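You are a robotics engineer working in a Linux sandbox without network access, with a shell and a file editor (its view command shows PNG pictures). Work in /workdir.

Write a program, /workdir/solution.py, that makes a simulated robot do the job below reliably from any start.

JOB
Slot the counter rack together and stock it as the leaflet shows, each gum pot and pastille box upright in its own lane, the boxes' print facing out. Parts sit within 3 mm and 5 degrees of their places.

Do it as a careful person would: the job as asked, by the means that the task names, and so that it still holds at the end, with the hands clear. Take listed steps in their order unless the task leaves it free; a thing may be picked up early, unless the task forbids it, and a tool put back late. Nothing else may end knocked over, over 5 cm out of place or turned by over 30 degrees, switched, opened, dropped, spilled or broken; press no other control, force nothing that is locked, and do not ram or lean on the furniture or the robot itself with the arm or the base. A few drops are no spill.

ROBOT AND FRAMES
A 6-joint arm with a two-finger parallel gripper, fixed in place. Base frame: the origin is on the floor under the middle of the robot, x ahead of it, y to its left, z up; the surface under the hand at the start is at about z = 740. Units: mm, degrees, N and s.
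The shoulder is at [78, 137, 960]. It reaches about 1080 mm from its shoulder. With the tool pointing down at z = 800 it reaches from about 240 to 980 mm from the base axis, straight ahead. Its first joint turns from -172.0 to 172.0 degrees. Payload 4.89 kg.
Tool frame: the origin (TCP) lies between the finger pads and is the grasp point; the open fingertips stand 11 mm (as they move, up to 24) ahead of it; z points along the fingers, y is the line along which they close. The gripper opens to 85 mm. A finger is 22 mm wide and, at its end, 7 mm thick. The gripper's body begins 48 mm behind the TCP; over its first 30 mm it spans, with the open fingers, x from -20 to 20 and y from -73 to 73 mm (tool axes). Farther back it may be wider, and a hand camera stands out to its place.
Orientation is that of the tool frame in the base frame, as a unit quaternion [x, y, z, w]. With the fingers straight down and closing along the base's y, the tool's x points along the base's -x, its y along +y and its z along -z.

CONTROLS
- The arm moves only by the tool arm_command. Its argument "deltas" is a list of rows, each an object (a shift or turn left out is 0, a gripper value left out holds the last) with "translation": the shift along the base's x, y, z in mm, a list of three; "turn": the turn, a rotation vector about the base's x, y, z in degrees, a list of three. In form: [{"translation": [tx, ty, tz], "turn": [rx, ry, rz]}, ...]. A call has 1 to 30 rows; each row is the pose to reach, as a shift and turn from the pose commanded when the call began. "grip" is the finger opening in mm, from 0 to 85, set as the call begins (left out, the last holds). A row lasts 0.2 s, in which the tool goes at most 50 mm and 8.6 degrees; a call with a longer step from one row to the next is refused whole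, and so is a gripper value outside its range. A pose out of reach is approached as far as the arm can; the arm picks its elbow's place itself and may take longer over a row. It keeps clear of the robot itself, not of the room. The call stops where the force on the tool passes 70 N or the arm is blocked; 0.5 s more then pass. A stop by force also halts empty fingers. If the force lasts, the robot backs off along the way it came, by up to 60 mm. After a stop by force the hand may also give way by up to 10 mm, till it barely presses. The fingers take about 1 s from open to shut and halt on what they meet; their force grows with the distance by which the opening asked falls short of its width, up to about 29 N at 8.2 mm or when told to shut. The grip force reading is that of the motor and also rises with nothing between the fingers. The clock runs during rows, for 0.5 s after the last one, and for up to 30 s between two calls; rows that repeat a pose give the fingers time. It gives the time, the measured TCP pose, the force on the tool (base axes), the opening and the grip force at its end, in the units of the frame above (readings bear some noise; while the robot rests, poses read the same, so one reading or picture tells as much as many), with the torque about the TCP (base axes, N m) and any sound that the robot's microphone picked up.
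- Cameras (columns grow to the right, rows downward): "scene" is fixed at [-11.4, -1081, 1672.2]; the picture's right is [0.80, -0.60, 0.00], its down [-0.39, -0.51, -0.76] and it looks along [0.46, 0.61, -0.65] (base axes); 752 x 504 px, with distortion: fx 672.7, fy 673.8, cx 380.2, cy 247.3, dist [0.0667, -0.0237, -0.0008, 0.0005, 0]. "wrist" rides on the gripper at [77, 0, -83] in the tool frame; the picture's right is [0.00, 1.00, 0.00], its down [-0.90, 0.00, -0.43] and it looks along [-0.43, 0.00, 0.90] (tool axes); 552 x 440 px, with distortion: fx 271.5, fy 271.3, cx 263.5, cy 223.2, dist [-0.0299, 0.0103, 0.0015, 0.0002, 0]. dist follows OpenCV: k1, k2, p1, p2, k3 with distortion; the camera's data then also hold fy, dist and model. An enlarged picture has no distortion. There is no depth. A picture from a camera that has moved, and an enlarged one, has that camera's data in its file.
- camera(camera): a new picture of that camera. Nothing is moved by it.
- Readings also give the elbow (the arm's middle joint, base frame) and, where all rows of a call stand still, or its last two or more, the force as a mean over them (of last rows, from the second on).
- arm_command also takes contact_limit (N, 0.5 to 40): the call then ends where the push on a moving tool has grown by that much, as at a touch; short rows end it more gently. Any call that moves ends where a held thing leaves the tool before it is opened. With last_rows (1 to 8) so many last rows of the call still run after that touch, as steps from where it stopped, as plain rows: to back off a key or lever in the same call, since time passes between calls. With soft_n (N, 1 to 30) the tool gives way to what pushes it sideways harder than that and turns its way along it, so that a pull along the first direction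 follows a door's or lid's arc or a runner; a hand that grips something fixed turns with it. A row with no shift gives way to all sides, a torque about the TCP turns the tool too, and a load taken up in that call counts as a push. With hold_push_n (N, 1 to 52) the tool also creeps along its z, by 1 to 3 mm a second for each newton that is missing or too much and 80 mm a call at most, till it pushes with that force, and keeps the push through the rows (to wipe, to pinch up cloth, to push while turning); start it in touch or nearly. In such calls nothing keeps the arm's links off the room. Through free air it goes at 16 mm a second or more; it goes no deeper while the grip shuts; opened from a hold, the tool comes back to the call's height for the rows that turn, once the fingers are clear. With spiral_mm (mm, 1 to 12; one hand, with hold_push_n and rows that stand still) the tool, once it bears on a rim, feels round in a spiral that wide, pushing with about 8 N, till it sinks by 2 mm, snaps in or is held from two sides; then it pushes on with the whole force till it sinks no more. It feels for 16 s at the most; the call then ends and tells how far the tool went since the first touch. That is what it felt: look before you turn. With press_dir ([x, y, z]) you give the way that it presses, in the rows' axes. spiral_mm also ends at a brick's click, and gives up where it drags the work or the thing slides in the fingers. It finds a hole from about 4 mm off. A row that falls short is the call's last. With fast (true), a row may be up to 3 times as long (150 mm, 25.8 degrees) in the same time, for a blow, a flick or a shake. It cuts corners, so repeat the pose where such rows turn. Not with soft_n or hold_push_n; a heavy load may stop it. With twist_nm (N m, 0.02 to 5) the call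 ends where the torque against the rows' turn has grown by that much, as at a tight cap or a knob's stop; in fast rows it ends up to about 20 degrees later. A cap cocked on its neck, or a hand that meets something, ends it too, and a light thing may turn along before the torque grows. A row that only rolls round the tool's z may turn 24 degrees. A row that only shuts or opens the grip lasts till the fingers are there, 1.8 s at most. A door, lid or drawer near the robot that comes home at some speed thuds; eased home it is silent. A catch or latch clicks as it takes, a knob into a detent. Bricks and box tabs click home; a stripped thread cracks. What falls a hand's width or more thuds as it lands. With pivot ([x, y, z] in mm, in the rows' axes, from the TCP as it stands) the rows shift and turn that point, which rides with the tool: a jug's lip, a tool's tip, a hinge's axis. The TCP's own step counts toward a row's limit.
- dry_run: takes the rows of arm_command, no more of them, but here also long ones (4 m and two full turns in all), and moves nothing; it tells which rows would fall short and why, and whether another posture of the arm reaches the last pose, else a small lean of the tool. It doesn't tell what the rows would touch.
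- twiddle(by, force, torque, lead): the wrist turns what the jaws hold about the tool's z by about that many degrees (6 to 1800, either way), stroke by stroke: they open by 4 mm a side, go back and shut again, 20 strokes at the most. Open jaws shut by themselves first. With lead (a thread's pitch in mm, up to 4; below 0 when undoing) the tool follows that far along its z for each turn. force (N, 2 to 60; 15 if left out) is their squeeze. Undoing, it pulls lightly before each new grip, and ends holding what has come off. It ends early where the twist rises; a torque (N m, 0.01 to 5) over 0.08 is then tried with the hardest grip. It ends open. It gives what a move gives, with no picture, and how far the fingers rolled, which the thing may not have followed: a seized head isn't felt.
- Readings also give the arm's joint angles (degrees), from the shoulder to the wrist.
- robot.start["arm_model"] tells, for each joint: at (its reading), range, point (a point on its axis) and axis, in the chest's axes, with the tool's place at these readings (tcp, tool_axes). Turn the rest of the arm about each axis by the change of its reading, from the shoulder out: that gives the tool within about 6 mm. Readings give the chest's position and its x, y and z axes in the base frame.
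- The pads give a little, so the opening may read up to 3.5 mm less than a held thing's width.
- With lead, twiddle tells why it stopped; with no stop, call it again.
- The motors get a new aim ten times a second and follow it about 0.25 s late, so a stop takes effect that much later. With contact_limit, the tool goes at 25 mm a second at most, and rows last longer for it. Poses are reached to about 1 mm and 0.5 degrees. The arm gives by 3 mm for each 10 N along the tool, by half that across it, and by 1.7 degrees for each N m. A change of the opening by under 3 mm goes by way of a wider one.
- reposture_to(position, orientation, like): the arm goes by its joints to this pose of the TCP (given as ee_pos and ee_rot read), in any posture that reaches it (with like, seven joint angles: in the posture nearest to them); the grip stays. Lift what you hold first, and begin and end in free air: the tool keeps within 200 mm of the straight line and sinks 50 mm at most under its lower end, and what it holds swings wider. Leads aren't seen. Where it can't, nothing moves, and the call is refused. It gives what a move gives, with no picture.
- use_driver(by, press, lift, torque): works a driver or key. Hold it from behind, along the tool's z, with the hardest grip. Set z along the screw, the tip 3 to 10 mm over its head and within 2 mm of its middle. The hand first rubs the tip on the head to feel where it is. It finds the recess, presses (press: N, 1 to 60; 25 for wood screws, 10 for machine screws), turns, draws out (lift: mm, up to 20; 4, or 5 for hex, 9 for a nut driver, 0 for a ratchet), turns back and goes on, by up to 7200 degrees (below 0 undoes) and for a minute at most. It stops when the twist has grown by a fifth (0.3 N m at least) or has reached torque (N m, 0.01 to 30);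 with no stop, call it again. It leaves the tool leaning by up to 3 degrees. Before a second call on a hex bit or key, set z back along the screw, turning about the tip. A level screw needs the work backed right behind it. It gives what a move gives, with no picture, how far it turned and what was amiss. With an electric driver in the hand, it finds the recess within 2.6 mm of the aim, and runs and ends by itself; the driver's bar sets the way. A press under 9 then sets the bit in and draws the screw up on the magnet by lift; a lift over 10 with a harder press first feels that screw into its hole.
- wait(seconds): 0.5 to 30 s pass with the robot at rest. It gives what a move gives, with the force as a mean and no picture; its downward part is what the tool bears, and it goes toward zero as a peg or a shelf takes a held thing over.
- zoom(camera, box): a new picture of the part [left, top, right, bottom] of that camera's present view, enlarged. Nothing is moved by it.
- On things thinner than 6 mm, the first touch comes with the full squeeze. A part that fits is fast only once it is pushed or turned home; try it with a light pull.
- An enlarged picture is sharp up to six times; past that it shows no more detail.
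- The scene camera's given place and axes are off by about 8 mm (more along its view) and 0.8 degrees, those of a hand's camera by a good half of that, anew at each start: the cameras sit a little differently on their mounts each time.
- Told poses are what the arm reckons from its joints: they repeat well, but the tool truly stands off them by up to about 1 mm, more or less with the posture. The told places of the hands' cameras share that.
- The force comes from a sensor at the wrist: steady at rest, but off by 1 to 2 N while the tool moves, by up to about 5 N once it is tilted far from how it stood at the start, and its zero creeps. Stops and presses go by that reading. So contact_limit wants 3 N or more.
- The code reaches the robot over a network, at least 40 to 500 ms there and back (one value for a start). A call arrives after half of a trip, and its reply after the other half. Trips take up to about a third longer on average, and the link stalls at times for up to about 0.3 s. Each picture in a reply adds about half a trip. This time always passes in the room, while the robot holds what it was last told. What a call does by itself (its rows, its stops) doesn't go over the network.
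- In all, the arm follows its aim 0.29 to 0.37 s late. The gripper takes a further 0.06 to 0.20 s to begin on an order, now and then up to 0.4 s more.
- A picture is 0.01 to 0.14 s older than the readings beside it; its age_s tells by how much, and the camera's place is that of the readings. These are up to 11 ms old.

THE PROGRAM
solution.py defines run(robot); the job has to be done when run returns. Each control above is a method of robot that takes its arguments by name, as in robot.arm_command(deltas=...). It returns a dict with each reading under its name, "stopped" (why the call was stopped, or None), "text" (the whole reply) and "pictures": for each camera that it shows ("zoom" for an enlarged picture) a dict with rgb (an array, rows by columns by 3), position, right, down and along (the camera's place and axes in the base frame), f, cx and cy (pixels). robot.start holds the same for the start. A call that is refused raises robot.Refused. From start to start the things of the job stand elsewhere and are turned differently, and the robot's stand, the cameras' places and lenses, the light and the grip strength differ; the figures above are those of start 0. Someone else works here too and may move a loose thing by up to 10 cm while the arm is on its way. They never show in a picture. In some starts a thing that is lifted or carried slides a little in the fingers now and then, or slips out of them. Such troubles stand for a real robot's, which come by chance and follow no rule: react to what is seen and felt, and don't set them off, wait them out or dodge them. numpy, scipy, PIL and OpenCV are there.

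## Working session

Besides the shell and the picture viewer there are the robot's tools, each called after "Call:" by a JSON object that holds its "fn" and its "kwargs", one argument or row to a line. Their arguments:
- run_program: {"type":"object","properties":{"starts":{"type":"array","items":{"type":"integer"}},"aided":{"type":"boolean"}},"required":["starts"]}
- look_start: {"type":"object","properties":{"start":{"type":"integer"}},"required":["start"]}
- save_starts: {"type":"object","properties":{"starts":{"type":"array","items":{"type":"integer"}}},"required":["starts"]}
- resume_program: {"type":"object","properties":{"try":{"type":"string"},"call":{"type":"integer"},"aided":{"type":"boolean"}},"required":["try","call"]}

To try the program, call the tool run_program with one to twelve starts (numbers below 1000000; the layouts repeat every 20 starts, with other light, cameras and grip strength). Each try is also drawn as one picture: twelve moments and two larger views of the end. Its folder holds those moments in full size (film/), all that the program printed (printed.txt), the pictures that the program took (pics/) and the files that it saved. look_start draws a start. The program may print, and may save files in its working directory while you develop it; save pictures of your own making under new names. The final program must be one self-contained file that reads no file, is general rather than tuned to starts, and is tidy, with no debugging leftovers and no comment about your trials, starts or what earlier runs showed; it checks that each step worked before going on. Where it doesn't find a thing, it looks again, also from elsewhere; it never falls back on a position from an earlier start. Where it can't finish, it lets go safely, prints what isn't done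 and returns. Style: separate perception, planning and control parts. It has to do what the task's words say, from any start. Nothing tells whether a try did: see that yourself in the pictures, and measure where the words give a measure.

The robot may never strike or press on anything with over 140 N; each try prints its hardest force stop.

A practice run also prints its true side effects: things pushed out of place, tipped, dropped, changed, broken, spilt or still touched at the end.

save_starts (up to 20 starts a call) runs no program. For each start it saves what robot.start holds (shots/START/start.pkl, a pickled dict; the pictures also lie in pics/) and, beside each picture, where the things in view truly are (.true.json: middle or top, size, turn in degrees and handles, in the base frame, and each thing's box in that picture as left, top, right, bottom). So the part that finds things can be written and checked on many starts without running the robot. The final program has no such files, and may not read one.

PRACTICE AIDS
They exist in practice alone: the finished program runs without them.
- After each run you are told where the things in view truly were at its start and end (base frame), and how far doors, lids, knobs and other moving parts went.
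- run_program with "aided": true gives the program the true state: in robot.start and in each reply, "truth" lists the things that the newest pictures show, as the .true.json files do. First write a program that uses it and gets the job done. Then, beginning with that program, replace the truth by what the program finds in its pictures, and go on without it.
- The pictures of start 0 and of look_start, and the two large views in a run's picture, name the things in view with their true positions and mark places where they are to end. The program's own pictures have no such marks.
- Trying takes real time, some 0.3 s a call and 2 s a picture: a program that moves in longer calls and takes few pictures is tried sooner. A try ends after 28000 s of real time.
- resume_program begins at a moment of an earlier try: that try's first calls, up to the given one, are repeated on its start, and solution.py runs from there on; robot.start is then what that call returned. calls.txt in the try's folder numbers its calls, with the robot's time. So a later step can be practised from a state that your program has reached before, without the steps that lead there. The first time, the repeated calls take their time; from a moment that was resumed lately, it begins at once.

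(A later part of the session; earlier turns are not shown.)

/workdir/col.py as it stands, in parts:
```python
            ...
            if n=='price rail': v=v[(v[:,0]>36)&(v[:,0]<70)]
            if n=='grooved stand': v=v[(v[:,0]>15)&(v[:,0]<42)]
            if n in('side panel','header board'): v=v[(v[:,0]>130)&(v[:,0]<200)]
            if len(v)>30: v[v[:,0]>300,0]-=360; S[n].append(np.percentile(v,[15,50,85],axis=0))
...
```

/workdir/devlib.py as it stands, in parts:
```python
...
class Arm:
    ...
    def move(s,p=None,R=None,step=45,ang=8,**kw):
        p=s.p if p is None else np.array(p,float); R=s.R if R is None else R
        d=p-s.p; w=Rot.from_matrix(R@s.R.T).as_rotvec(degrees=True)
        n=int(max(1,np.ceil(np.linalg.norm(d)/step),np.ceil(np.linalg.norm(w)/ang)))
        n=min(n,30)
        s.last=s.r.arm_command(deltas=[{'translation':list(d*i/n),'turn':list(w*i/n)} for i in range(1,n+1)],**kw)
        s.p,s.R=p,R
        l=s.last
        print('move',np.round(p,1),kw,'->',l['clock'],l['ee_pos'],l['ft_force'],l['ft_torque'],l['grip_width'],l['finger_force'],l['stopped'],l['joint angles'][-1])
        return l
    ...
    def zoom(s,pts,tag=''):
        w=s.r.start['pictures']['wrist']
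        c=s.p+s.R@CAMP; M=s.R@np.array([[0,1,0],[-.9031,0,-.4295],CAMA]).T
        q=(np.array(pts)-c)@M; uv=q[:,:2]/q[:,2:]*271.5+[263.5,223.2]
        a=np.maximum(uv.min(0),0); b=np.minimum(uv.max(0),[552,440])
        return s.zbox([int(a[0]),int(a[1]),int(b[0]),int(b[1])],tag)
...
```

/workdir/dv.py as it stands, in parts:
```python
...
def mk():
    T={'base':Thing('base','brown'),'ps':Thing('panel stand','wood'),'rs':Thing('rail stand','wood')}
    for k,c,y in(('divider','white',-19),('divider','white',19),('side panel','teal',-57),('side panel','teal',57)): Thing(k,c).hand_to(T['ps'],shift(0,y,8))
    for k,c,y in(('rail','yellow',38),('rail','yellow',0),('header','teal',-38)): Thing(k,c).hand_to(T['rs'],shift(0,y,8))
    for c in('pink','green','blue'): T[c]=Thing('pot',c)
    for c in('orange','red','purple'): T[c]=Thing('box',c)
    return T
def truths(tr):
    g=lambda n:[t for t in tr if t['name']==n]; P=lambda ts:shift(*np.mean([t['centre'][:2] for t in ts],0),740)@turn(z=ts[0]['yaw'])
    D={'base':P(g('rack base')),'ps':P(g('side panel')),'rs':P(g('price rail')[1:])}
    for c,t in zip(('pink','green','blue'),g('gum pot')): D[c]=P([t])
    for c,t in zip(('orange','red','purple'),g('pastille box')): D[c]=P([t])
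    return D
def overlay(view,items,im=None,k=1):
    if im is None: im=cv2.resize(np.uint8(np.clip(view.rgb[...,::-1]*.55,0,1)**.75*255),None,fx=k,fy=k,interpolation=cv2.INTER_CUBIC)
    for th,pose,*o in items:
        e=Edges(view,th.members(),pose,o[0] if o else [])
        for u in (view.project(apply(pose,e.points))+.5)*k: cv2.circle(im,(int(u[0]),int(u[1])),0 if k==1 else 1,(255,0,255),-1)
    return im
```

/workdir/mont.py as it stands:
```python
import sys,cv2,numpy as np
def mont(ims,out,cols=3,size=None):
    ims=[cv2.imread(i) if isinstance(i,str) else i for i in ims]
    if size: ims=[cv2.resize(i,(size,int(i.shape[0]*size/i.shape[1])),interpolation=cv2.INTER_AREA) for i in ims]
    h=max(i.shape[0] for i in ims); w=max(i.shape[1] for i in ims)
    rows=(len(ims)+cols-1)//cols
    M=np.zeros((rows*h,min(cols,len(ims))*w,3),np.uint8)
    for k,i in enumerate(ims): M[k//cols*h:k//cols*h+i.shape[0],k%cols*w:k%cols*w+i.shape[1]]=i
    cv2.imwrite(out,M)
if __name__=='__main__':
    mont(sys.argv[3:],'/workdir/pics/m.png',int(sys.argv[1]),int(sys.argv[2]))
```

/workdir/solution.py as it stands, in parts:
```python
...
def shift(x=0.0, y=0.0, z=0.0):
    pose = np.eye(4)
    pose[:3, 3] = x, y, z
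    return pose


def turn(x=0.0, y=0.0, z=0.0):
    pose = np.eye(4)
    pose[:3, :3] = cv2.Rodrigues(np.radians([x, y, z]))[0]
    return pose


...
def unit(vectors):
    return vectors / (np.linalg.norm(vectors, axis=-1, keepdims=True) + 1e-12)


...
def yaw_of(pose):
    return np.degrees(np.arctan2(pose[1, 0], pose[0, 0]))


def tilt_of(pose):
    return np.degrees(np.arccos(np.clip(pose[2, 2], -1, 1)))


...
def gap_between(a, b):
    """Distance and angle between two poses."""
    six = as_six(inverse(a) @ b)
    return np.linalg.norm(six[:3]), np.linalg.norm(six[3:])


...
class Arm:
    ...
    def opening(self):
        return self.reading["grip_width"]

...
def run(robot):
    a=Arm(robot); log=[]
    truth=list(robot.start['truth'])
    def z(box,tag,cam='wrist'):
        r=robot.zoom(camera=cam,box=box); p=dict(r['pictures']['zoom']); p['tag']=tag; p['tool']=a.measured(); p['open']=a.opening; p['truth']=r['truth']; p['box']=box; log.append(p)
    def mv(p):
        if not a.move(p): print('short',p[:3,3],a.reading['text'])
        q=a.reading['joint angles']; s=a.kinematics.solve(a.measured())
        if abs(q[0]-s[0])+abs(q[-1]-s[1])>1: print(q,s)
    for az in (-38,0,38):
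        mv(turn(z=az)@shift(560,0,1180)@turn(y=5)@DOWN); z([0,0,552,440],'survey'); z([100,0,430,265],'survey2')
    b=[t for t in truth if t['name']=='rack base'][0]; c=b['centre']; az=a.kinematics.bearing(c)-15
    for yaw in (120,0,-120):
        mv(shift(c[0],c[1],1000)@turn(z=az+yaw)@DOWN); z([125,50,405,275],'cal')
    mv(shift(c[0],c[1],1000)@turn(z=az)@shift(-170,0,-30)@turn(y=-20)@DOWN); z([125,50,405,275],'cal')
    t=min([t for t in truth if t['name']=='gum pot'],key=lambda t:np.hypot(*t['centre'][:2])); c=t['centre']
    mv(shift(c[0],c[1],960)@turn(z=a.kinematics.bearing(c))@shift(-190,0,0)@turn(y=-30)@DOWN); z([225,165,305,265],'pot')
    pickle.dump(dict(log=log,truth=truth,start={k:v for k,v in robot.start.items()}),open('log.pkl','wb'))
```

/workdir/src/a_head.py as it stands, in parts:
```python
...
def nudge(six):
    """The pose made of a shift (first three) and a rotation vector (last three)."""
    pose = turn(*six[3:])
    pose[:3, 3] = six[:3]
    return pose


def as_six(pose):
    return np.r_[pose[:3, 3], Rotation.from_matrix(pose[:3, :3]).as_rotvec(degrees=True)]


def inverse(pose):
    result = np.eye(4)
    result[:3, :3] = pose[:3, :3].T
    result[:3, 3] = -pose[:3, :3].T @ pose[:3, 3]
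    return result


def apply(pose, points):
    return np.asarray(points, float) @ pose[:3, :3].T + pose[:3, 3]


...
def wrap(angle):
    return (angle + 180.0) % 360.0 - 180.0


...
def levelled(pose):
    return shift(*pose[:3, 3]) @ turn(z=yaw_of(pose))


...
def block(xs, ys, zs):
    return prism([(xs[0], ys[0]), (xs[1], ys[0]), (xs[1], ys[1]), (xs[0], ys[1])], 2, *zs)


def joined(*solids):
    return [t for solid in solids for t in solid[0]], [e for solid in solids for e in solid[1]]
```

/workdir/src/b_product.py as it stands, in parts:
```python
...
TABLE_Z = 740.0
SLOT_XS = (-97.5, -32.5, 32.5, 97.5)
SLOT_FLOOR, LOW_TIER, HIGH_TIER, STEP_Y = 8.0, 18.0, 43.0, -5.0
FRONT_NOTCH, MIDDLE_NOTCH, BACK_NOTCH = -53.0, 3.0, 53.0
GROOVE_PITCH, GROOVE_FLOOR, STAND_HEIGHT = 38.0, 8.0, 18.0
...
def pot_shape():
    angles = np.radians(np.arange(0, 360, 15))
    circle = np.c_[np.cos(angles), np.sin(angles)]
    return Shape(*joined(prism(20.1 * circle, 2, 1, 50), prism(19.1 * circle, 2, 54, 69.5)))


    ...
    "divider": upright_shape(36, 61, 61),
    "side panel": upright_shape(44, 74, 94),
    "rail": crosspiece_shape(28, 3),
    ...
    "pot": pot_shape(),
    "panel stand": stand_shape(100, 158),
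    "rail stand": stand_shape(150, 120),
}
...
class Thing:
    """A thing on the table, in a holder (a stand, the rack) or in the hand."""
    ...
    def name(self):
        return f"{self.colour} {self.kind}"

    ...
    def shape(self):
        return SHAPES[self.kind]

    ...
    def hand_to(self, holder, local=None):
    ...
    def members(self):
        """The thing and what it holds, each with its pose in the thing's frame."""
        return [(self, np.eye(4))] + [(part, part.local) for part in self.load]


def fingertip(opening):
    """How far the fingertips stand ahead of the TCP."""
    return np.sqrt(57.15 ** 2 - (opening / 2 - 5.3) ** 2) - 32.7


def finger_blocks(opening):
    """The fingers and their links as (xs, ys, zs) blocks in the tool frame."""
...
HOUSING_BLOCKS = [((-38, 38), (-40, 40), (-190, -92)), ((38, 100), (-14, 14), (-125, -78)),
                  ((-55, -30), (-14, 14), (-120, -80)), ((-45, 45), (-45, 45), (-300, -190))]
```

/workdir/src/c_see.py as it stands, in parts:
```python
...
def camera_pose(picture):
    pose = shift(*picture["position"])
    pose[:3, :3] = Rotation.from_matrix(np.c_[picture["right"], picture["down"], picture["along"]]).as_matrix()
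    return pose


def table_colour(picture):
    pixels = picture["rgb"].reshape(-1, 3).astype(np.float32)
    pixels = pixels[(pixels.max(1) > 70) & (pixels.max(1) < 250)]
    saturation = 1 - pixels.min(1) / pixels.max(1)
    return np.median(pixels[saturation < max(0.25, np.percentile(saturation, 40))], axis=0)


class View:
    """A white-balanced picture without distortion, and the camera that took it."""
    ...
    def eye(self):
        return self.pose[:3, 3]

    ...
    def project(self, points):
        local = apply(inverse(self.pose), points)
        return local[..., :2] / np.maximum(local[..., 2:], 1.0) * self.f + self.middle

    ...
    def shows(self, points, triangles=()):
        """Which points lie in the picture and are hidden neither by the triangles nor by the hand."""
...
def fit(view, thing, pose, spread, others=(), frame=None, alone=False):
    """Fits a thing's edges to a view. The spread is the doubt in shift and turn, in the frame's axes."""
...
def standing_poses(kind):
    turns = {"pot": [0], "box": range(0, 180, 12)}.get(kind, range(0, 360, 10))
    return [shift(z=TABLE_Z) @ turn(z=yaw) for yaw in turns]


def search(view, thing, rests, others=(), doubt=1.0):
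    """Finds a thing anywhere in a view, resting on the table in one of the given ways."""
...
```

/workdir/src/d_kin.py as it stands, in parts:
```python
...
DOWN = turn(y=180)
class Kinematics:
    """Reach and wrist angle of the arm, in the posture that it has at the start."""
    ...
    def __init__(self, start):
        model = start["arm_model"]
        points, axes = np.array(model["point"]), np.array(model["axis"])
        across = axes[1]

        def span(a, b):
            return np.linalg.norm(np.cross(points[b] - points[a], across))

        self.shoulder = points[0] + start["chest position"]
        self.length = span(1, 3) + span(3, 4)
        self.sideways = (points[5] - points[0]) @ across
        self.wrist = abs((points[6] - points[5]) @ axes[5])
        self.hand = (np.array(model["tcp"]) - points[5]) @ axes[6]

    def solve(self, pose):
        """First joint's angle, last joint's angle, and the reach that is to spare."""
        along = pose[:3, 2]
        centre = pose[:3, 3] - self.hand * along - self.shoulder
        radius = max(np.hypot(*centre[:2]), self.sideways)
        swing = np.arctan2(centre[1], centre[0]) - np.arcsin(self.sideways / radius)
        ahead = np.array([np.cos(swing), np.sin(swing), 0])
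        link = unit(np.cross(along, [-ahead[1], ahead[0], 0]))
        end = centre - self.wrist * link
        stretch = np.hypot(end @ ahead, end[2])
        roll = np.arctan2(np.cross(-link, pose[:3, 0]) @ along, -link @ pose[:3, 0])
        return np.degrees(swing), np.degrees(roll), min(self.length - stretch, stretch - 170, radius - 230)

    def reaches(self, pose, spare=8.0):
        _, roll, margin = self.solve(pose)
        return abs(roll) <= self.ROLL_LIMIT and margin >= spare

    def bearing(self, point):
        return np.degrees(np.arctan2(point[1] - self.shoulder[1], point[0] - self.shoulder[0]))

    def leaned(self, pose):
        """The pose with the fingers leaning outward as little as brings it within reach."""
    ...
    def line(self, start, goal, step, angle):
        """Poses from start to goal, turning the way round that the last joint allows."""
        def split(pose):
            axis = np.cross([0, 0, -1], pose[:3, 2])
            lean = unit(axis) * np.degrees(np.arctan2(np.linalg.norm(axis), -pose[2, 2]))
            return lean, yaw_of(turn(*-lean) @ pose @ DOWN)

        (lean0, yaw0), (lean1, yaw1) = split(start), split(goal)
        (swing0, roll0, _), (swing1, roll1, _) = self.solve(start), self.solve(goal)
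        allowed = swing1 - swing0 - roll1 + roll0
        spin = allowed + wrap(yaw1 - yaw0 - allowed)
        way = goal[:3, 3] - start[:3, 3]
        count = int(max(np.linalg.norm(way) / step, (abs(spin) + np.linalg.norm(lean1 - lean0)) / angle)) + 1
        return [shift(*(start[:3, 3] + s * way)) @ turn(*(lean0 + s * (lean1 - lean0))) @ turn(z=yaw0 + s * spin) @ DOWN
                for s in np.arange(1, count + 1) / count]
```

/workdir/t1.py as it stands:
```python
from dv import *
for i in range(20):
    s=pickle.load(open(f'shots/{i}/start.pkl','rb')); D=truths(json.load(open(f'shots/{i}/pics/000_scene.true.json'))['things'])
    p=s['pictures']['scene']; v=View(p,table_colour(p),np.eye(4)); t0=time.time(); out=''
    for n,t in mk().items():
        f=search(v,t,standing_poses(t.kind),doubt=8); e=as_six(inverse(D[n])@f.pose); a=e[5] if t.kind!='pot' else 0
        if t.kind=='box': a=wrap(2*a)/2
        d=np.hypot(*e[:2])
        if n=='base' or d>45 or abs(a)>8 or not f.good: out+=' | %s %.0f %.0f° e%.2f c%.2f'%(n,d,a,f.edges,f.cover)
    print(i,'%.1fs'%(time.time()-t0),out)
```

```bash
cd /workdir
cat >> src/c_see.py <<'EOF'
def mount_correction(sightings):
    """Where the hand camera sits off its told place, from (view, seen pose) pairs of the rack's base.

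    Gives the correction, the pose of the base and the largest disagreement in standard deviations.
    """
    marks = np.array([(x, y, z) for x in (-100, 0, 100)
                      for y, z in ((-65, LOW_TIER), (-15, LOW_TIER), (5, HIGH_TIER), (65, HIGH_TIER))])
    pixels = [view.project(apply(pose, marks)) for view, pose in sightings]
    jitter = np.array([0.25, 0.25, 0.25, 0.05, 0.05, 0.05])
    guess = levelled(sightings[0][1])

    def residuals(x):
        base = guess @ nudge(x[6:12])
        result = [x[:3] / 5, x[3:6] / 0.5, [base[2, 3] - TABLE_Z], x[9:11] / 0.1, x[12:]]
        for (view, _), seen, error in zip(sightings, pixels, x[12:].reshape(-1, 6)):
            local = apply(inverse(view.told @ nudge(x[:6]) @ nudge(error * jitter)) @ base, marks)
            result.append((local[:, :2] / local[:, 2:] * view.f + view.middle - seen).ravel() / 0.2)
        return np.concatenate(result)

    x = least_squares(residuals, np.zeros(12 + 6 * len(sightings))).x
    return nudge(x[:6]), levelled(guess @ nudge(x[6:12])), np.abs(x[12:]).max()


EOF
cat > t2.py <<'EOF'
from dv import *
ims=[]
for d in sorted(glob.glob('runs/007_*')):
    G=pickle.load(open(d+'/log.pkl','rb')); D=truths(G['truth']); L=G['log']; w=table_colour(G['start']['pictures']['wrist']); T=mk()
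    def V(p,M): return View(p,w,M,apply(p['tool'],joined(*[block(*b) for b in finger_blocks(p['open'])])[0]))
    S=[]; t0=time.time()
    for p in L:
        if p['tag']=='cal':
            v=V(p,np.eye(4)); f=search(v,T['base'],standing_poses('base'),doubt=8); g=fit(v,T['base'],f.pose,(1,1,2,.5,.5,.5)); S.append((v,g.pose)); print('%.2f/%.2f'%(f.edges,g.edges),end=' ')
    M,B,e=mount_correction(S); print(d[-2:],as_six(M),as_six(inverse(D['base'])@B),round(e,2),round(time.time()-t0,1))
    print('   ',*[as_six(inverse(B)@fit(V(p,M),T['base'],B,(1,1,.7,.1,.1,.5)).pose)[[0,1,2,5]] for p in L if p['tag']=='cal'])
    out=''
    for n,t in T.items():
        f=max([search(V(p,M),t,standing_poses(t.kind)) for p in L if p['tag']=='survey'],key=lambda f:f.score); e=as_six(inverse(D[n])@f.pose); a=e[5] if t.kind!='pot' else 0
        if t.kind=='box': a=wrap(2*a)/2
        out+=' | %s %.1f %.0f° %.2f %.2f'%(n[:3],np.hypot(*e[:2]),a,f.edges,f.cover)
    print(out)
    v=V(L[-1],M); n=min(('pink','green','blue'),key=lambda n:np.hypot(*D[n][:2,3])); f=fit(v,T[n],D[n],(2,2,.5,.1,.1,.1)); ims.append(overlay(v,[(T[n],f.pose)])[:,130:420])
mont(ims,'pics/m.png',6)
EOF
OMP_NUM_THREADS=1 python3 t2.py
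```

```text
0.82/0.99 0.87/0.99 0.99/0.99 0.97/0.96 22 [-2.63  1.45 -6.69 -0.2   0.22 -0.72] [-0.12 -1.18 -0.52  0.    0.    0.2 ] 1.38 3.3
    [ 0.03 -0.01 -0.36 -0.  ] [ 0.34  0.01 -0.16 -0.02] [ 0.34 -0.25  0.04  0.02] [-0.57 -0.15  0.69 -0.03]
 | bas 1.1 0° 0.99 0.98 | ps 0.4 0° 0.87 0.73 | rs 0.7 -1° 0.76 0.70 | pin 1.4 0° 0.83 0.90 | gre 0.6 0° 0.82 0.82 | blu 1.0 0° 0.70 0.82 | ora 0.8 -2° 1.00 0.98 | red 1.2 -2° 0.96 0.91 | pur 0.5 1° 0.99 0.86
0.97/0.97 0.98/0.99 0.99/0.99 0.61/0.61 33 [ 3.43 -0.88 -7.54 -0.06 -0.23  0.68] [ 1.17 -0.19  5.86  0.    0.   -1.76] 4.11 2.7
    [-0.51 -0.72 -0.15  0.01] [-1.87 -0.33 -0.28 -0.01] [-0.42  0.81  0.35 -0.01] [-5.38  0.06  0.48 -0.  ]
 | bas 8.5 -2° 0.99 0.98 | ps 4.5 -1° 0.81 0.79 | rs 10.6 -1° 0.81 0.69 | pin 929.8 0° 0.00 0.00 | gre 8.1 0° 0.78 0.75 | blu 14.0 0° 0.78 0.93 | ora 12.2 -4° 0.95 0.81 | red 11.6 -1° 1.00 0.99 | pur 9.8 -1° 0.83 0.93
0.96/0.96 0.98/0.97 0.89/0.89 0.93/0.94 36 [ 0.87 -1.65 -2.08  0.4  -0.3   0.09] [ 0.58  0.22 -0.37  0.    0.    0.44] 1.19 2.4
    [ 0.21  0.19 -0.33  0.  ] [ 0.19 -0.11  0.14  0.01] [ 0.11 -0.05 -0.08 -0.01] [-0.37  0.11  0.51  0.04]
 | bas 1.7 0° 1.00 0.97 | ps 1.5 0° 0.89 0.69 | rs 1.4 -0° 0.92 0.69 | pin 0.4 0° 0.84 0.86 | gre 0.8 0° 0.78 0.84 | blu 0.6 0° 0.84 0.81 | ora 1.0 0° 0.99 0.95 | red 1.9 -0° 1.00 0.97 | pur 0.3 1° 1.00 0.89
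0.99/0.99 0.97/0.97 0.97/0.97 0.57/0.58 44 [-5.43  0.38  5.63 -0.14  0.88 -1.69] [-0.21  1.06 -6.9   0.    0.    1.88] 10.02 3.1
    [ 1.13 -0.57 -0.97 -0.  ] [ 0.56 -1.34 -1.02 -0.01] [ 0.78 -0.55 -0.85 -0.03] [ 3.74  0.43  0.41 -0.15]
 | bas 7.2 2° 0.99 0.97 | ps 6.2 2° 0.84 0.73 | rs 912.7 -35° 0.00 0.00 | pin 7.9 0° 0.84 0.85 | gre 22.2 0° 0.83 0.74 | blu 14.7 0° 0.79 0.87 | ora 17.1 1° 1.00 0.89 | red 9.9 0° 0.93 0.96 | pur 18.1 7° 0.90 0.82
0.50/0.57 0.50/0.55 0.52/0.50 0.66/0.99 58 [ 5.84  6.07  8.55  0.74 -1.4   0.52] [ 3.94 -2.58 -2.67  0.    0.   -1.13] 15.07 2.2
    [ 1.31  2.2   2.97 -0.28] [-1.56 -1.78  0.65 -0.3 ] [-2.59  1.79  2.06  0.04] [ 0.51 -0.37  7.71 -0.21]
 | bas 3.5 -1° 1.00 0.98 | ps 4.6 -1° 0.86 0.73 | rs 5.7 -1° 0.79 0.70 | pin 7.9 0° 0.83 0.88 | gre 8.3 0° 0.84 0.81 | blu 6.2 0° 0.75 0.86 | ora 8.6 -1° 0.93 0.89 | red 15.1 -1° 0.99 0.97 | pur 6.6 -1° 1.00 0.87
0.83/0.97 0.99/0.99 0.97/0.97 1.00/1.00 t9 [ 1.91  2.18 -2.97 -0.22  0.18  0.19] [ 1.25 -0.27 -0.9   0.    0.    0.4 ] 1.53 2.6
    [ 0.07 -0.14 -0.52  0.01] [-0.25  0.09 -0.13  0.01] [-0.15  0.09  0.45 -0.03] [0.44 0.01 0.15 0.01]
 | bas 2.7 0° 0.98 0.99 | ps 1.5 0° 0.78 0.69 | rs 2.0 0° 0.71 0.61 | pin 4.2 0° 0.84 0.91 | gre 2.3 0° 0.74 0.74 | blu 3.1 0° 0.70 0.85 | ora 3.4 2° 0.90 0.89 | red 1.7 0° 0.96 0.95 | pur 2.5 0° 0.97 0.77
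```

View /workdir/pics/m.png

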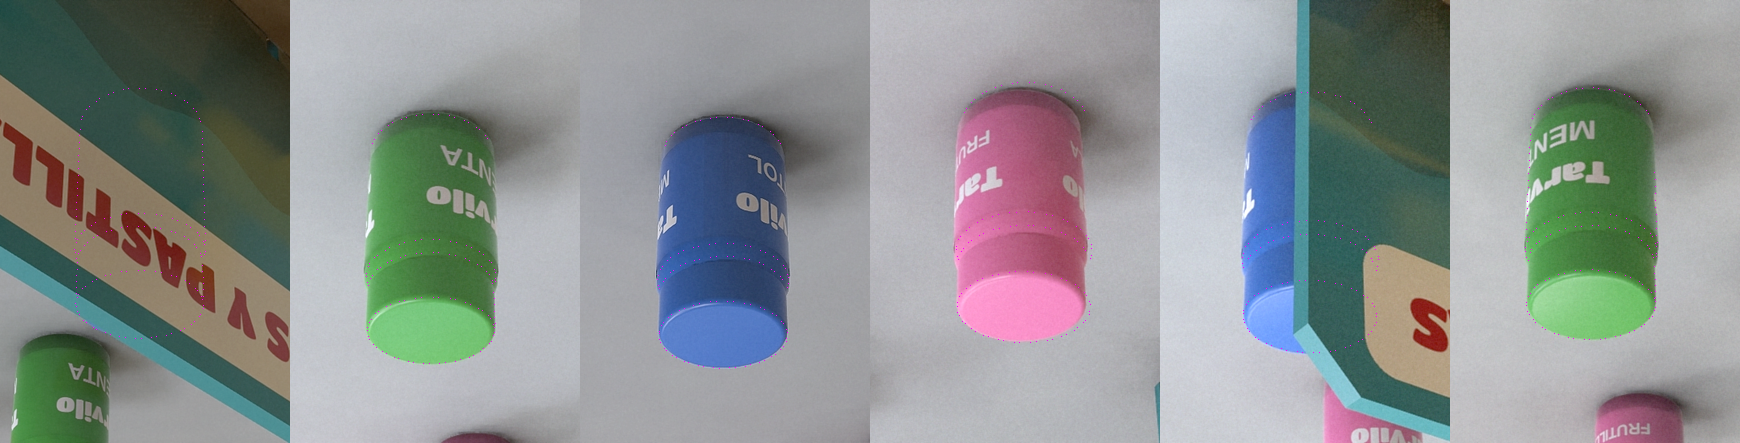

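```bash
cd /workdir; sed -i 's/prism(20.1 \* circle, 2, 1, 50), prism(19.1 \* circle, 2, 54, 69.5)/prism(20.1 * circle, 2, 1, 48), prism(18.1 * circle, 2, 53, 69.5)/' src/b_product.py
python3 - <<'EOF'
import re
s=open('/workdir/src/d_kin.py').read()
s=s.replace('''    def solve(self, pose):
        """First joint's angle, last joint's angle, and the reach that is to spare."""
        along = pose[:3, 2]
        centre = pose[:3, 3] - self.hand * along - self.shoulder
        radius = max(np.hypot(*centre[:2]), self.sideways)
        swing = np.arctan2(centre[1], centre[0]) - np.arcsin(self.sideways / radius)
        ahead = np.array([np.cos(swing), np.sin(swing), 0])
        link = unit(np.cross(along, [-ahead[1], ahead[0], 0]))
        end = centre - self.wrist * link
        stretch = np.hypot(end @ ahead, end[2])
        roll = np.arctan2(np.cross(-link, pose[:3, 0]) @ along, -link @ pose[:3, 0])
        return np.degrees(swing), np.degrees(roll), min(self.length - stretch, stretch - 170, radius - 230)
''','''    def wrist_joints(self, pose):
        """The middles of the three wrist housings, from the hand to the forearm."""
        first = pose[:3, 3] - self.hand * pose[:3, 2]
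        x, y, _ = first - self.shoulder
        swing = np.arctan2(y, x) - np.arcsin(min(1.0, self.sideways / np.hypot(x, y)))
        left = np.array([-np.sin(swing), np.cos(swing), 0])
        second = first - self.wrist * unit(np.cross(pose[:3, 2], left))
        return np.array([first, second, second - self.sideways * left])

    def solve(self, pose):
        """First joint's angle, last joint's angle, and the reach that is to spare."""
        first, second, third = self.wrist_joints(pose)
        link, stretch = second - first, np.linalg.norm(third - self.shoulder)
        roll = np.degrees(np.arctan2(np.cross(link, pose[:3, 0]) @ pose[:3, 2], link @ pose[:3, 0]))
        room = np.hypot(*(first - self.shoulder)[:2]) - 230
        return self.bearing(third), roll, min(self.length - stretch, stretch - 170, room)
''')
s=s.replace('''        count = int(max(np.linalg.norm(way) / step, (abs(spin) + np.linalg.norm(lean1 - lean0)) / angle)) + 1
''','''        count = int(max(np.linalg.norm(way) / step, (abs(spin) + np.linalg.norm(lean1 - lean0)) / angle))
        speeds = np.array([1 / 3, 2 / 3] + [1] * (count - 1) + [2 / 3, 1 / 3] if count else [1.0])
''').replace("for s in np.arange(1, count + 1) / count]","for s in speeds.cumsum() / speeds.sum()]")
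open('/workdir/src/d_kin.py','w').write(s)
EOF
cat > src/d_plan.py <<'EOF'
GRIP_WIDTHS = {"box": 46.0, "pot": 36.0}
SYMMETRIES = {"rail": (0, 180), "header": (0, 180), "box": (0, 180), "pot": range(0, 360, 10)}


def leaflet_steps():
    """Kind, colour and place in the rack of every part, in the leaflet's order."""
    across = turn(z=90)
    return ([("divider", "white", shift(x, 0, SLOT_FLOOR) @ across) for x in SLOT_XS[1:3]]
            + [("side panel", "teal", shift(x, 0, SLOT_FLOOR) @ across) for x in SLOT_XS[::3]]
            + [("rail", "yellow", shift(0, MIDDLE_NOTCH, HIGH_TIER)), ("rail", "yellow", shift(0, FRONT_NOTCH, LOW_TIER)),
               ("header", "teal", shift(0, BACK_NOTCH, HIGH_TIER))]
            + [("box", c, shift(x, 27.5, HIGH_TIER)) for c, x in (("purple", 65), ("red", 0), ("orange", -65))]
            + [("pot", c, shift(x, -27.8, LOW_TIER)) for c, x in (("blue", 65), ("green", 0), ("pink", -65))])


@dataclass
class Grasp:
    """The tool's pose in a thing's frame, the thing's width there, and how much the grasp is disliked."""
    tool: np.ndarray
    width: float
    cost: float = 0.0

    @property
    def opening(self):
        return self.width + 8.0


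def pinch(point, yaw, pitch, width, cost=0.0):
    """The grasp that has a point of the thing between the pads, 9 mm from their ends."""
    tool = shift(*point) @ turn(z=yaw) @ turn(y=-pitch) @ DOWN @ shift(z=9 - fingertip(width))
    return Grasp(tool, width, cost + abs(pitch) / 5)


def top_grasps(kind):
    width = GRIP_WIDTHS.get(kind, 5.0)
    if kind == "pot":
        return [pinch((0, 0, 61), 0, pitch, width) for pitch in (0, 10, 20, 25, 30, 35, 40, 50)]
    if kind == "box":
        return [pinch((0, -2, 69), yaw, pitch, width) for yaw in (90, -90) for pitch in (0, 10, -10, 20, -20, 30, 40)]
    point = {"divider": (4, 0, 52), "side panel": (8, 0, 62), "rail": (0, 0, 22), "header": (0, 0, 112)}[kind]
    return [pinch(point, yaw, pitch, width) for yaw in (0, 180) for pitch in (0, 10, 20, 30)]


def end_grasps():
    """Slanting grasps at the end of a rail, for where the header board leaves no room above it."""
    return [pinch((inset - 112, 0, 15), 0, pitch, 5.0) for inset, pitch in ((1, 30), (3, 35), (5, 40), (7, 45))]


class Obstacles:
    """Distances from the hand and the wrist to the things on the table."""

    def __init__(self, things, kinematics):
        points = np.concatenate([[[0, 0, 0]]] + [apply(t.pose, t.shape.points) for t in things])
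        self.points = points[np.unique(np.int32(points / 3), axis=0, return_index=True)[1]]
        self.kinematics = kinematics

    def clearance(self, tool, opening):
        """The least gap while the hand comes straight down to a pose."""
        blocks = np.array(finger_blocks(opening) + HOUSING_BLOCKS, float)
        middles, halves = blocks.mean(2), np.ptp(blocks, axis=2) / 2
        centres, extents = apply(tool, middles), halves @ np.abs(tool[:3, :3]).T
        gaps = [30.0, (centres - extents)[:, 2].min() - TABLE_Z + 3]
        for middle, half, centre, extent in zip(middles, halves, centres, extents):
            offsets = self.points - centre
            near = self.points[np.all(np.abs(offsets[:, :2]) < extent[:2] + 10, 1) & (offsets[:, 2] > -extent[2] - 10)]
            if len(near):
                passing = near - np.arange(0, 130, 8)[:, None, None] * [0, 0, 1]
                gaps.append((np.abs(apply(inverse(tool), passing) - middle) - half).max(2).min())
        joints = self.kinematics.wrist_joints(tool)
        for centre in np.r_[joints, (joints[1:] + joints[:-1]) / 2]:
            gaps += [np.linalg.norm(self.points - centre, axis=1).min() - 70, centre[2] - 70 - TABLE_Z]
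        return min(gaps)


@dataclass
class Plan:
    """A grasp, with the thing's pose before and after, each turned by a symmetry to suit the arm."""
    grasp: Grasp
    source: np.ndarray
    target: np.ndarray
    cost: float


def plan_transfer(thing, target, grasps, obstacles):
    """The best way to take a thing to a target in one grasp, or None."""
    kinematics = obstacles.kinematics

    def best_turn(pose, grasp):
        options = [(np.inf, pose)]
        for angle in SYMMETRIES.get(thing.kind, (0,)):
            tool = pose @ turn(z=angle) @ grasp.tool
            if kinematics.reaches(tool) and kinematics.reaches(shift(z=45) @ tool):
                gap = obstacles.clearance(tool, grasp.opening)
                if gap > 0:
                    roll = kinematics.solve(tool)[1]
                    options.append((max(0.0, 5 - gap) ** 2 / 4 + abs(roll) / 150, pose @ turn(z=angle)))
        return min(options, key=lambda option: option[0])

    best = None
    for grasp in sorted(grasps, key=lambda g: g.cost):
        if best and best.cost <= grasp.cost:
            break
        (take, source), (put, turned) = best_turn(thing.pose, grasp), best_turn(target, grasp)
        if grasp.cost + take + put < (best.cost if best else np.inf):
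            best = Plan(grasp, source, turned, grasp.cost + take + put)
    return best


def free_spots(thing, things, base, kinematics):
    """Empty places on the table between the robot and the things, best first."""
    others = [t for t in things if t is not thing]
    points = np.concatenate([apply(t.pose, t.shape.points[::5])[:, :2] for t in others])
    hull = cv2.convexHull(np.float32(np.r_[points, [thing.centre[:2]]]))
    spots = []
    for x, y in np.mgrid[-500:501:20, -700:701:20].reshape(2, -1).T + base.pose[:2, 3]:
        room = np.hypot(*(points - (x, y)).T).min()
        reach = np.hypot(*((x, y) - kinematics.shoulder[:2]))
        if cv2.pointPolygonTest(hull, (x, y), True) > -30 and room > 85 and 430 < reach < 800:
            spots.append((np.hypot(*(thing.centre[:2] - (x, y))) - 4 * min(room, 130), shift(x, y, TABLE_Z)))
    return [spot for _, spot in sorted(spots, key=lambda s: s[0])]


EOF
cat > src/e_arm.py <<'EOF'
# ================================================================ control

class Trouble(Exception):
    """A step did not work out as planned."""


class Arm:
    """Moves the tool to absolute poses and keeps track of the pose last commanded."""

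    def __init__(self, robot):
        self.robot = robot
        self.kinematics = Kinematics(robot.start)
        self.reading = robot.start
        self.pose = self.measured()
        self.load = []

    def measured(self):
        pose = shift(*self.reading["ee_pos"])
        pose[:3, :3] = Rotation.from_quat(self.reading["ee_rot"]).as_matrix()
        return pose

    @property
    def opening(self):
        return self.reading["grip_width"]

    def follow(self, poses, **options):
        """Goes through the poses; tells whether the last one was reached with no stop."""
        for first in range(0, len(poses), 30):
            part = poses[first:first + 30]
            rows = [{"translation": (p[:3, 3] - self.pose[:3, 3]).tolist(),
                     "turn": as_six(p @ inverse(self.pose))[3:].tolist()} for p in part]
            self.reading = self.robot.arm_command(deltas=rows, **options)
            distance, angle = gap_between(part[-1], self.measured())
            if self.reading["stopped"] or distance > 6 or angle > 2:
                way = part[-1][:3, 3] - self.pose[:3, 3]
                if "row's line" in (self.reading["stopped"] or "") and angle < 2:
                    self.pose = shift(*unit(way) * (unit(way) @ (self.measured() - self.pose)[:3, 3])) @ self.pose
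                else:
                    self.pose = self.measured()
                return False
            self.pose = part[-1]
        return True

    def path(self, goals, step=45.0, angle=8.0):
        poses = [self.pose]
        for goal in goals:
            poses += self.kinematics.line(poses[-1], goal, step, angle)
        return poses[1:]

    def move(self, *goals, step=45.0, **options):
        """Goes through free air."""
        if not self.follow(self.path(goals, step), **options):
            raise Trouble("the arm was stopped on its way")
        if gap_between(self.pose, self.measured())[0] > 1.5:
            self.pose = self.measured()

    def feel(self, goal, force, step=5.0):
        """Goes slowly toward a pose; tells whether it met that much force before it got there."""
        return not self.follow(self.path([goal], step, 2.0), contact_limit=force)

    def grip(self, opening):
        self.follow([self.pose], grip=float(np.clip(opening, 0, 85)))
        return self.opening

    def force(self):
        self.reading = self.robot.wait(seconds=0.5)
        return np.array(self.reading["mean force"])


class Eyes:
    """Takes views with the two cameras."""

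    def __init__(self, robot, arm):
        self.robot, self.arm = robot, arm
        self.first = robot.start["pictures"]
        self.white = {name: table_colour(self.first[name]) for name in ("scene", "wrist")}
        self.correction = {"scene": np.eye(4), "wrist": np.eye(4)}
        self.mounts = [inverse(arm.measured()) @ camera_pose(self.first["wrist"])]
        self.mount = self.mounts[0]

    def average_mount(self):
        self.mount = self.mount @ nudge(np.mean([as_six(inverse(self.mount) @ m) for m in self.mounts], axis=0))

    def look(self, camera="wrist", points=None, margin=15):
        """A view enlarged to the points, or else a whole one."""
        lens = self.first[camera]
        size = np.array(lens["rgb"].shape[1::-1])
        box = np.r_[0, 0, size]
        if points is not None:
            pose = self.arm.pose @ self.mount if camera == "wrist" else camera_pose(lens)
            local = apply(inverse(pose @ self.correction[camera]), points)
            pixels = local[:, :2] / np.maximum(local[:, 2:], 1) * lens["f"] + (lens["cx"], lens["cy"])
            low = np.clip(pixels.min(0) - margin, 0, size - 60)
            box = np.r_[low, np.clip(pixels.max(0) + margin, low + 60, size)]
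        picture = self.robot.zoom(camera=camera, box=[int(v) for v in box])["pictures"]["zoom"]
        blocks = finger_blocks(self.arm.opening)
        if camera == "wrist":
            self.mounts.append(inverse(self.arm.measured()) @ camera_pose(picture))
            self.arm.pose = camera_pose(picture) @ inverse(self.mount)
        else:
            blocks += HOUSING_BLOCKS
        hand = apply(self.arm.pose, joined(*[block(*b) for b in blocks])[0])
        return View(picture, self.white[camera], self.correction[camera], hand)


EOF
cat > src/f_bench.py <<'EOF'
class Bench:
    """Keeps track of where everything is, and goes to look."""

    def __init__(self, arm, eyes):
        self.arm, self.eyes, self.kinematics = arm, eyes, arm.kinematics
        self.base = Thing("base", "brown")
        self.stands = [Thing("panel stand", "wood"), Thing("rail stand", "wood")]
        grooves = ([("divider", "white", -0.5), ("divider", "white", 0.5),
                    ("side panel", "teal", -1.5), ("side panel", "teal", 1.5)],
                   [("rail", "yellow", 1), ("rail", "yellow", 0), ("header", "teal", -1)])
        for stand, plates in zip(self.stands, grooves):
            for kind, colour, groove in plates:
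                Thing(kind, colour).hand_to(stand, shift(0, groove * GROOVE_PITCH, GROOVE_FLOOR))
        self.stock = [Thing(kind, colour) for kind, colour, _ in leaflet_steps() if kind in GRIP_WIDTHS]
        self.parts = [plate for stand in self.stands for plate in stand.load] + self.stock
        self.unseen = [self.base, *self.stands, *self.stock]

    def things(self, without=None):
        """All that has been seen, but for one thing and its load."""
        return [t for t in [self.base, *self.stands, *self.parts]
                if not {t, t.holder or t} & {without, *self.unseen}]

    def obstacles(self, without=None):
        return Obstacles(self.things(without), self.kinematics)

    def safe_height(self):
        """The height of the TCP at which the hand and its load pass over everything."""
        tops = [apply(t.pose, t.shape.vertices)[:, 2].max() for t in self.things() if t not in self.arm.load]
        hanging = [self.arm.pose[2, 3] - apply(t.pose, t.shape.vertices)[:, 2].min() for t in self.arm.load]
        return max(tops + [TABLE_Z + (180 if self.unseen else 100)]) + max(hanging + [30]) + 25

    def travel(self, goal, **options):
        """Up, across and down to a pose in free air."""
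        height = self.safe_height()
        if np.hypot(*(goal - self.arm.pose)[:2, 3]) < 15 and gap_between(goal, self.arm.pose)[1] < 10:
            height = 0
        vias = [self.kinematics.leaned(shift(z=height - pose[2, 3]) @ pose)
                for pose in (self.arm.pose, goal) if pose[2, 3] < height - 3]
        self.arm.move(*vias, goal, **options)

    def viewpoint(self, point, height=1030.0, yaw=0.0):
        """A pose from which the hand camera looks down on a point."""
        ahead = shift(point[0], point[1], height) @ turn(z=self.kinematics.bearing(point) - 12 + yaw)
        for back in range(0, 500, 20):
            pose = ahead @ shift(20 - back) @ turn(y=-back / 10) @ DOWN
            if self.kinematics.reaches(pose, 25):
                break
        return pose

    def note(self, view, things, doubt=1.0):
        """Searches a view for things standing on the table; gives those that it shows."""
        shown = []
        for thing in things:
            found = search(view, thing, standing_poses(thing.kind), self.things(thing) if doubt == 1 else (), doubt)
            if found.good and view.shows(apply(found.pose, thing.shape.vertices)).mean() > 0.7:
                thing.pose = shift(*found.pose[:2, 3], TABLE_Z) @ turn(z=yaw_of(found.pose))
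                shown.append(thing)
        self.unseen = [t for t in self.unseen if t not in shown]
        return shown

    def find(self, thing):
        """Looks where a thing was, then through the scene camera, then all round from above the rack."""
        def from_above():
            self.travel(self.viewpoint(thing.centre))
            return self.note(self.eyes.look(), [thing])

        if thing not in self.unseen and from_above():
            return
        middle = self.arm.pose[:3, 3] if self.base in self.unseen else self.base.centre
        for yaw in (0, -70, 70, -140, 140):
            if self.note(self.eyes.look("scene"), [thing], doubt=8) and from_above():
                return
            self.travel(self.kinematics.leaned(self.viewpoint(middle, 1120, yaw) @ turn(y=-15)))
            if self.note(self.eyes.look(), [thing]) and from_above():
                return
        raise Trouble(f"the {thing.name} was not found")

    def calibrate(self):
        """Finds how the hand camera sits on its mount, by seeing the base from four sides."""
        base, sightings = self.base, []
        above = shift(*base.centre[:2], 1000) @ turn(z=self.kinematics.bearing(base.centre) - 14)
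        for side in (shift(-170, 0, -20) @ turn(y=-20), turn(z=120), turn(), turn(z=-120)):
            self.travel(self.kinematics.leaned(above @ side @ DOWN))
            view = self.eyes.look(points=apply(base.pose, base.shape.vertices), margin=20)
            rough = search(view, base, standing_poses("base"), self.things(base), doubt=8).pose
            sight = unit(rough[:3, 3] - view.eye)
            found = max((fit(view, base, shift(*sight * far) @ rough, (1.5, 1.5, 2, 0.5, 0.5, 1), self.things(base))
                         for far in (-12, -8, -4, 0, 4, 8, 12)), key=lambda f: f.edges)
            found = fit(view, base, found.pose, (1, 1, 2, 0.5, 0.5, 0.5), self.things(base))
            if found.edges < 0.8:
                return False
            sightings.append((view, found.pose))
        correction, pose, disagreement = mount_correction(sightings)
        if disagreement > 3.5:
            return False
        self.eyes.correction["wrist"], base.pose = correction, pose
        self.eyes.average_mount()
        return True

    def survey(self):
        """Finds everything, first roughly through the scene camera and then with the calibrated hand camera."""
        self.note(View(self.eyes.first["scene"], self.eyes.white["scene"], np.eye(4)), self.unseen, doubt=8)
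        for _ in range(4):
            self.find(self.base)
            if self.calibrate():
                break
        else:
            raise Trouble("the hand camera could not be calibrated")
        waiting = [*self.stands, *self.stock]
        while waiting:
            thing = min(waiting, key=lambda t: (t in self.unseen, np.linalg.norm(t.centre - self.arm.pose[:3, 3])))
            shown = []
            if thing not in self.unseen:
                self.travel(self.viewpoint(thing.centre, 1080))
                shown = self.note(self.eyes.look(), waiting)
            if thing not in shown:
                self.find(thing)
            waiting = [t for t in waiting if t is not thing and t not in shown]

    def follow(self, view, thing):
        """Fits a free-standing thing near where it was; tells whether it is still there."""
        spread = (2.5, 2.5, 0.4, 0.1, 0.1, 4) if thing in self.stock else (2, 2, 0.6, 0.1, 0.1, 0.8)
        found = fit(view, thing, levelled(thing.pose), spread, self.things(thing))
        if found.good:
            thing.pose = found.pose
        return found.good


EOF
cat > src/g_job.py <<'EOF'
class Handler:
    """Takes things up and sets them down."""

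    def __init__(self, bench):
        self.bench, self.arm, self.eyes = bench, bench.arm, bench.eyes

    def take(self, thing, plan):
        arm, bench, grasp = self.arm, self.bench, plan.grasp
        thing.pose = plan.source
        whole = thing.holder or thing
        tool = thing.pose @ grasp.tool
        rise = next((z for z in (110, 90, 70) if arm.kinematics.reaches(shift(z=z) @ tool)), 45)
        bench.travel(shift(z=rise) @ tool, grip=grasp.opening)
        view = self.eyes.look(points=np.concatenate([apply(t.pose, t.shape.vertices) for t, _ in whole.members()]))
        if not bench.follow(view, whole):
            raise Trouble(f"the {thing.name} is not where it was")
        if thing.holder:
            found = fit(view, thing, thing.pose, (1.5, 0.3, 0.1, 0.7, 0.05, 0.15), bench.things(thing))
            if not found.good:
                raise Trouble(f"the {thing.name} is not in its groove")
            thing.pose = levelled(found.pose)
        tool = levelled(thing.pose) @ grasp.tool
        arm.move(shift(z=35) @ tool)
        if arm.feel(tool, 6):
            arm.move(shift(z=45) @ tool)
            raise Trouble(f"the fingers met something at the {thing.name}")
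        if abs(arm.grip(0) - grasp.width + 0.8) > 3:
            self.release(grasp.opening)
            raise Trouble(f"the fingers did not close on the {thing.name}")
        thing.hand_to(arm, inverse(grasp.tool))
        self.see_held(thing, self.eyes.look(points=self.held_region(thing)))
        if arm.feel(shift(z=14) @ tool, 12):
            raise Trouble(f"the {thing.name} did not come free")

    def held_region(self, thing):
        points = apply(thing.local, thing.shape.points)
        return apply(self.arm.pose, points[points[:, 0] > (-20 if thing.kind in GRIP_WIDTHS else 0)])

    def see_held(self, thing, view):
        frame = self.arm.pose @ shift(z=fingertip(self.arm.opening) - 9)
        found = fit(view, thing, thing.pose, (1, 0.4, 0.5, 0.1, 0.3, 0.2), (), frame)
        if found.good:
            thing.pose = found.pose
        return found

    def release(self, opening, rise=45):
        self.arm.grip(opening)
        self.arm.move(shift(z=rise) @ self.arm.pose, step=20)

    def put(self, thing, holder, place, rise):
        arm, bench = self.arm, self.bench
        width = arm.opening

        def seat():
            return (levelled(holder.pose) @ place if holder else place) @ inverse(thing.local)

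        bench.travel(shift(z=rise) @ seat())
        for attempt in range(4):
            if arm.opening < width - 3:
                raise Trouble(f"the {thing.name} slipped out of the fingers")
            view = self.eyes.look(points=apply(arm.pose, [(110, -70, 70), (110, 70, 70), (-30, 0, 70)]))
            self.see_held(thing, view)
            if holder and not bench.follow(view, holder):
                raise Trouble(f"the {holder.name} is not where it was")
            arm.move(shift(z=rise - 4) @ seat())
            arm.feel(shift(z=-4) @ seat(), 6)
            short = (arm.measured() - seat())[2, 3]
            print('short', short)
            if short < 1.5:
                break
            arm.move(shift(z=rise) @ seat(), step=10)
        else:
            raise Trouble(f"the {thing.name} did not go in")
        thing.hand_to(holder, place) if holder else thing.hand_to(None)
        self.release(width + 8)

    def shift_rail(self, rail):
        """Moves the rail that stands next to the header board one groove away from it."""
        arm, stand = self.arm, rail.holder
        groove = shift(0, GROOVE_PITCH, GROOVE_FLOOR)
        plan = plan_transfer(rail, stand.pose @ groove, end_grasps(), self.bench.obstacles(rail))
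        if not plan:
            raise Trouble("no room at the end of the rail")
        self.take(rail, plan)
        groove = groove @ turn(z=180 * round(yaw_of(inverse(stand.pose) @ rail.pose) / 180))
        mouth = levelled(stand.pose) @ groove @ shift(-75)
        hold = shift(75) @ inverse(rail.local)
        arm.move(shift(z=15) @ mouth @ turn(y=-3) @ hold, step=15)
        arm.feel(shift(z=4) @ mouth @ turn(y=-3) @ hold, 4)
        arm.feel(shift(z=0.5) @ mouth @ hold, 4)
        rail.hand_to(stand, groove)
        self.release(plan.grasp.opening)


# ================================================================ job

def run(robot):
    arm = Arm(robot)
    bench = Bench(arm, Eyes(robot, arm))
    handler = Handler(bench)
    bench.survey()
    base = bench.base
    for kind, colour, place in leaflet_steps():
        thing = next(t for t in bench.parts if (t.kind, t.colour) == (kind, colour) and t.holder is not base)
        for attempt in range(4):
            try:
                plan = plan_transfer(thing, base.pose @ place, top_grasps(kind), bench.obstacles(thing))
                if not plan and kind == "rail":
                    handler.shift_rail(thing)
                    continue
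                if not plan or (plan.grasp.cost > 2 and thing in bench.stock):
                    spot = free_spots(thing, bench.things(), base, arm.kinematics)[0]
                    plan = plan_transfer(thing, spot, top_grasps(kind), bench.obstacles(thing))
                    handler.take(thing, plan)
                    handler.put(thing, None, plan.target, 20)
                    continue
                handler.take(thing, plan)
                handler.put(thing, base, inverse(base.pose) @ plan.target, 72 if kind == "header" else 48)
                break
            except Trouble as trouble:
                print(trouble)
                if arm.load:
                    return
                bench.find(thing.holder or thing)
    bench.travel(bench.viewpoint(base.centre))
    bench.eyes.look(points=apply(base.pose, base.shape.vertices), margin=40)
EOF
cat > src/z_dev.py <<'EOF'


# ---- dev logging
import pickle, traceback, time, builtins, zlib
np.set_printoptions(suppress=True, precision=2, linewidth=220)
_LOG = []; _PICS = []; _FITS = []; _S = {'n': 0, 'truth': None}
def log(*a): _LOG.append(' '.join(str(x) for x in a))
def print(*a):
    log('PRINT', *a)
    if a[0] != 'short': builtins.print('#%d' % _S['n'], *a)
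class _Robot:
    def __init__(s, r): s.r = r; s.start = r.start; s.Refused = r.Refused; s.seen = {}
    def __getattr__(s, name):
        def call(**kw):
            r = getattr(s.r, name)(**kw); _S['n'] += 1
            if name == 'zoom':
                p = dict(r['pictures']['zoom']); r['pictures']['zoom']['n'] = _S['n']; log('#%d zoom' % _S['n'], kw['camera'], kw['box'])
            else:
                extra = [l for l in r['text'].split('\n') if l.split(':')[0] not in ('clock', 'ee_pos', 'ee_rot', 'ft_force', 'ft_torque', 'grip_width', 'finger_force', 'joint angles', 'elbow', 'chest position', 'chest axes', "joints allow a turn about the tool's z of", 'stops so far')]
                log('#%d' % _S['n'], name[:3], len(kw.get('deltas', ())), {k[:4]: round(v, 1) if np.isscalar(v) else v for k, v in kw.items() if k != 'deltas'} or '', 't', r['clock'], r['ee_pos'], 'F', r['ft_force'], 'w', r['grip_width'], 'j6', r['joint angles'][-1], '; '.join(e.replace('the force on the tool changed by as much as was asked', 'TOUCH').split('; the commanded')[0][:150] for e in extra))
                if 'sound' in r['text'] or 'heard' in r['text']: builtins.print('#%d' % _S['n'], extra)
            if 'truth' in r: _S['truth'] = r['truth']
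            return r
        return call
_NAMES = {'base': 'rack base', 'divider': 'lane divider', 'side panel': 'side panel', 'rail': 'price rail', 'header': 'header board', 'box': 'pastille box', 'pot': 'gum pot', 'panel stand': 'grooved stand', 'rail stand': 'grooved stand'}
def _terr(thing, pose):
    c = apply(pose, thing.shape.middle); ts = [t for t in _S['truth'] or () if t['name'] == _NAMES[thing.kind]]
    if not ts: return ''
    t = min(ts, key=lambda t: np.linalg.norm(c - t['centre']))
    return 'true-est %s yaw %.1f tilt %s/%.1f' % (np.round(pose[:3, :3].T @ (t['centre'] - c), 1), wrap(4 * (t['yaw'] - yaw_of(pose))) / 4, t['tilt'], tilt_of(pose))
_vinit = View.__init__
def _vi(self, picture, white, correction, hand=()):
    _vinit(self, picture, white, correction, hand); self.n = picture.get('n', 0)
    _PICS.append(dict(n=self.n, picture={k: v for k, v in picture.items() if k != 'rgb'}, white=white, correction=correction, hand=np.float32(hand), truth=_S['truth'], tool=_S['arm'].pose, opening=_S['arm'].opening))
View.__init__ = _vi
_ainit = Arm.__init__
def _ai(self, robot): _ainit(self, robot); _S['arm'] = self
Arm.__init__ = _ai
_fit = fit; _search = search
def _snap(t): return (t.kind, t.colour, t.pose, [(p.kind, p.colour, p.local) for p in t.load])
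def fit(view, thing, pose, spread, others=(), frame=None, **kw):
    f = _fit(view, thing, pose, spread, others, frame, **kw)
    if not _S.get('quiet'):
        F = pose if frame is None else frame
        _FITS.append(dict(n=view.n, thing=_snap(thing), pose=pose, spread=spread, others=[_snap(t) for t in others], frame=frame, kw=kw, result=f.pose))
        log('    fit%d' % (len(_FITS) - 1), thing.name, as_six(inverse(F) @ f.pose @ inverse(pose) @ F), 'e%.2f c%.2f' % (f.edges, f.cover), _terr(thing, f.pose))
    return f
def search(view, thing, rests, others=(), *a, **kw):
    q = _S.get('quiet'); _S['quiet'] = True; f = _search(view, thing, rests, others, *a, **kw); _S['quiet'] = q
    _FITS.append(dict(n=view.n, thing=_snap(thing), pose=f.pose, others=[_snap(t) for t in others], result=f.pose))
    if f.edges: log('    search%d' % (len(_FITS) - 1), thing.name, f.pose[:3, 3].round(), 'e%.2f c%.2f' % (f.edges, f.cover), _terr(thing, f.pose))
    return f
def _wrap(owner, name, quiet=False, show=None):
    if not (hasattr(owner, name) if owner else name in globals()): return
    g = getattr(owner, name) if owner else globals()[name]
    def w(*a, **kw):
        if not show: log('>>', name, *[x.name for x in a if isinstance(x, Thing)])
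        q = _S.get('quiet'); _S['quiet'] = quiet or q
        try: r = g(*a, **kw)
        except Trouble as e:
            if not getattr(e, 'told', 0): e.told = 1; print('TROUBLE', name, e)
            raise
        finally: _S['quiet'] = q
        if show: log('  =', name, show(r))
        return r
    setattr(owner, name, w) if owner else globals().__setitem__(name, w)
_wrap(Bench, 'calibrate', True); _wrap(Bench, 'find')
for _n in [n for n in vars(Handler) if n[0] != '_' and n not in ('held_region', 'release', 'see_held') and callable(vars(Handler)[n])]: _wrap(Handler, _n)
_wrap(None, 'mount_correction', show=lambda r: (as_six(r[0]), r[1][:3, 3], round(r[2], 2)))
_wrap(None, 'plan_transfer', show=lambda p: p and (round(p.grasp.cost, 1), round(p.cost, 1)))
_run = run
def run(robot):
    t0 = time.process_time()
    try: _run(_Robot(robot))
    except Exception: print(traceback.format_exc()[-900:])
    finally:
        log('cpu', time.process_time() - t0)
        open('log.txt', 'w').write('\n'.join(_LOG) + '\n'); pickle.dump(dict(pics=_PICS, fits=_FITS), open('log.pkl', 'wb'))
EOF
cat > build.sh <<'EOF'
#!/bin/bash
cd /workdir; if [ "$1" = final ]; then cat src/[a-y]_*.py > solution.py; else cat src/[a-z]_*.py $1 > solution.py; fi; python3 -c "import solution"
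EOF
chmod +x build.sh; ./build.sh
```

```text
(no output)
```

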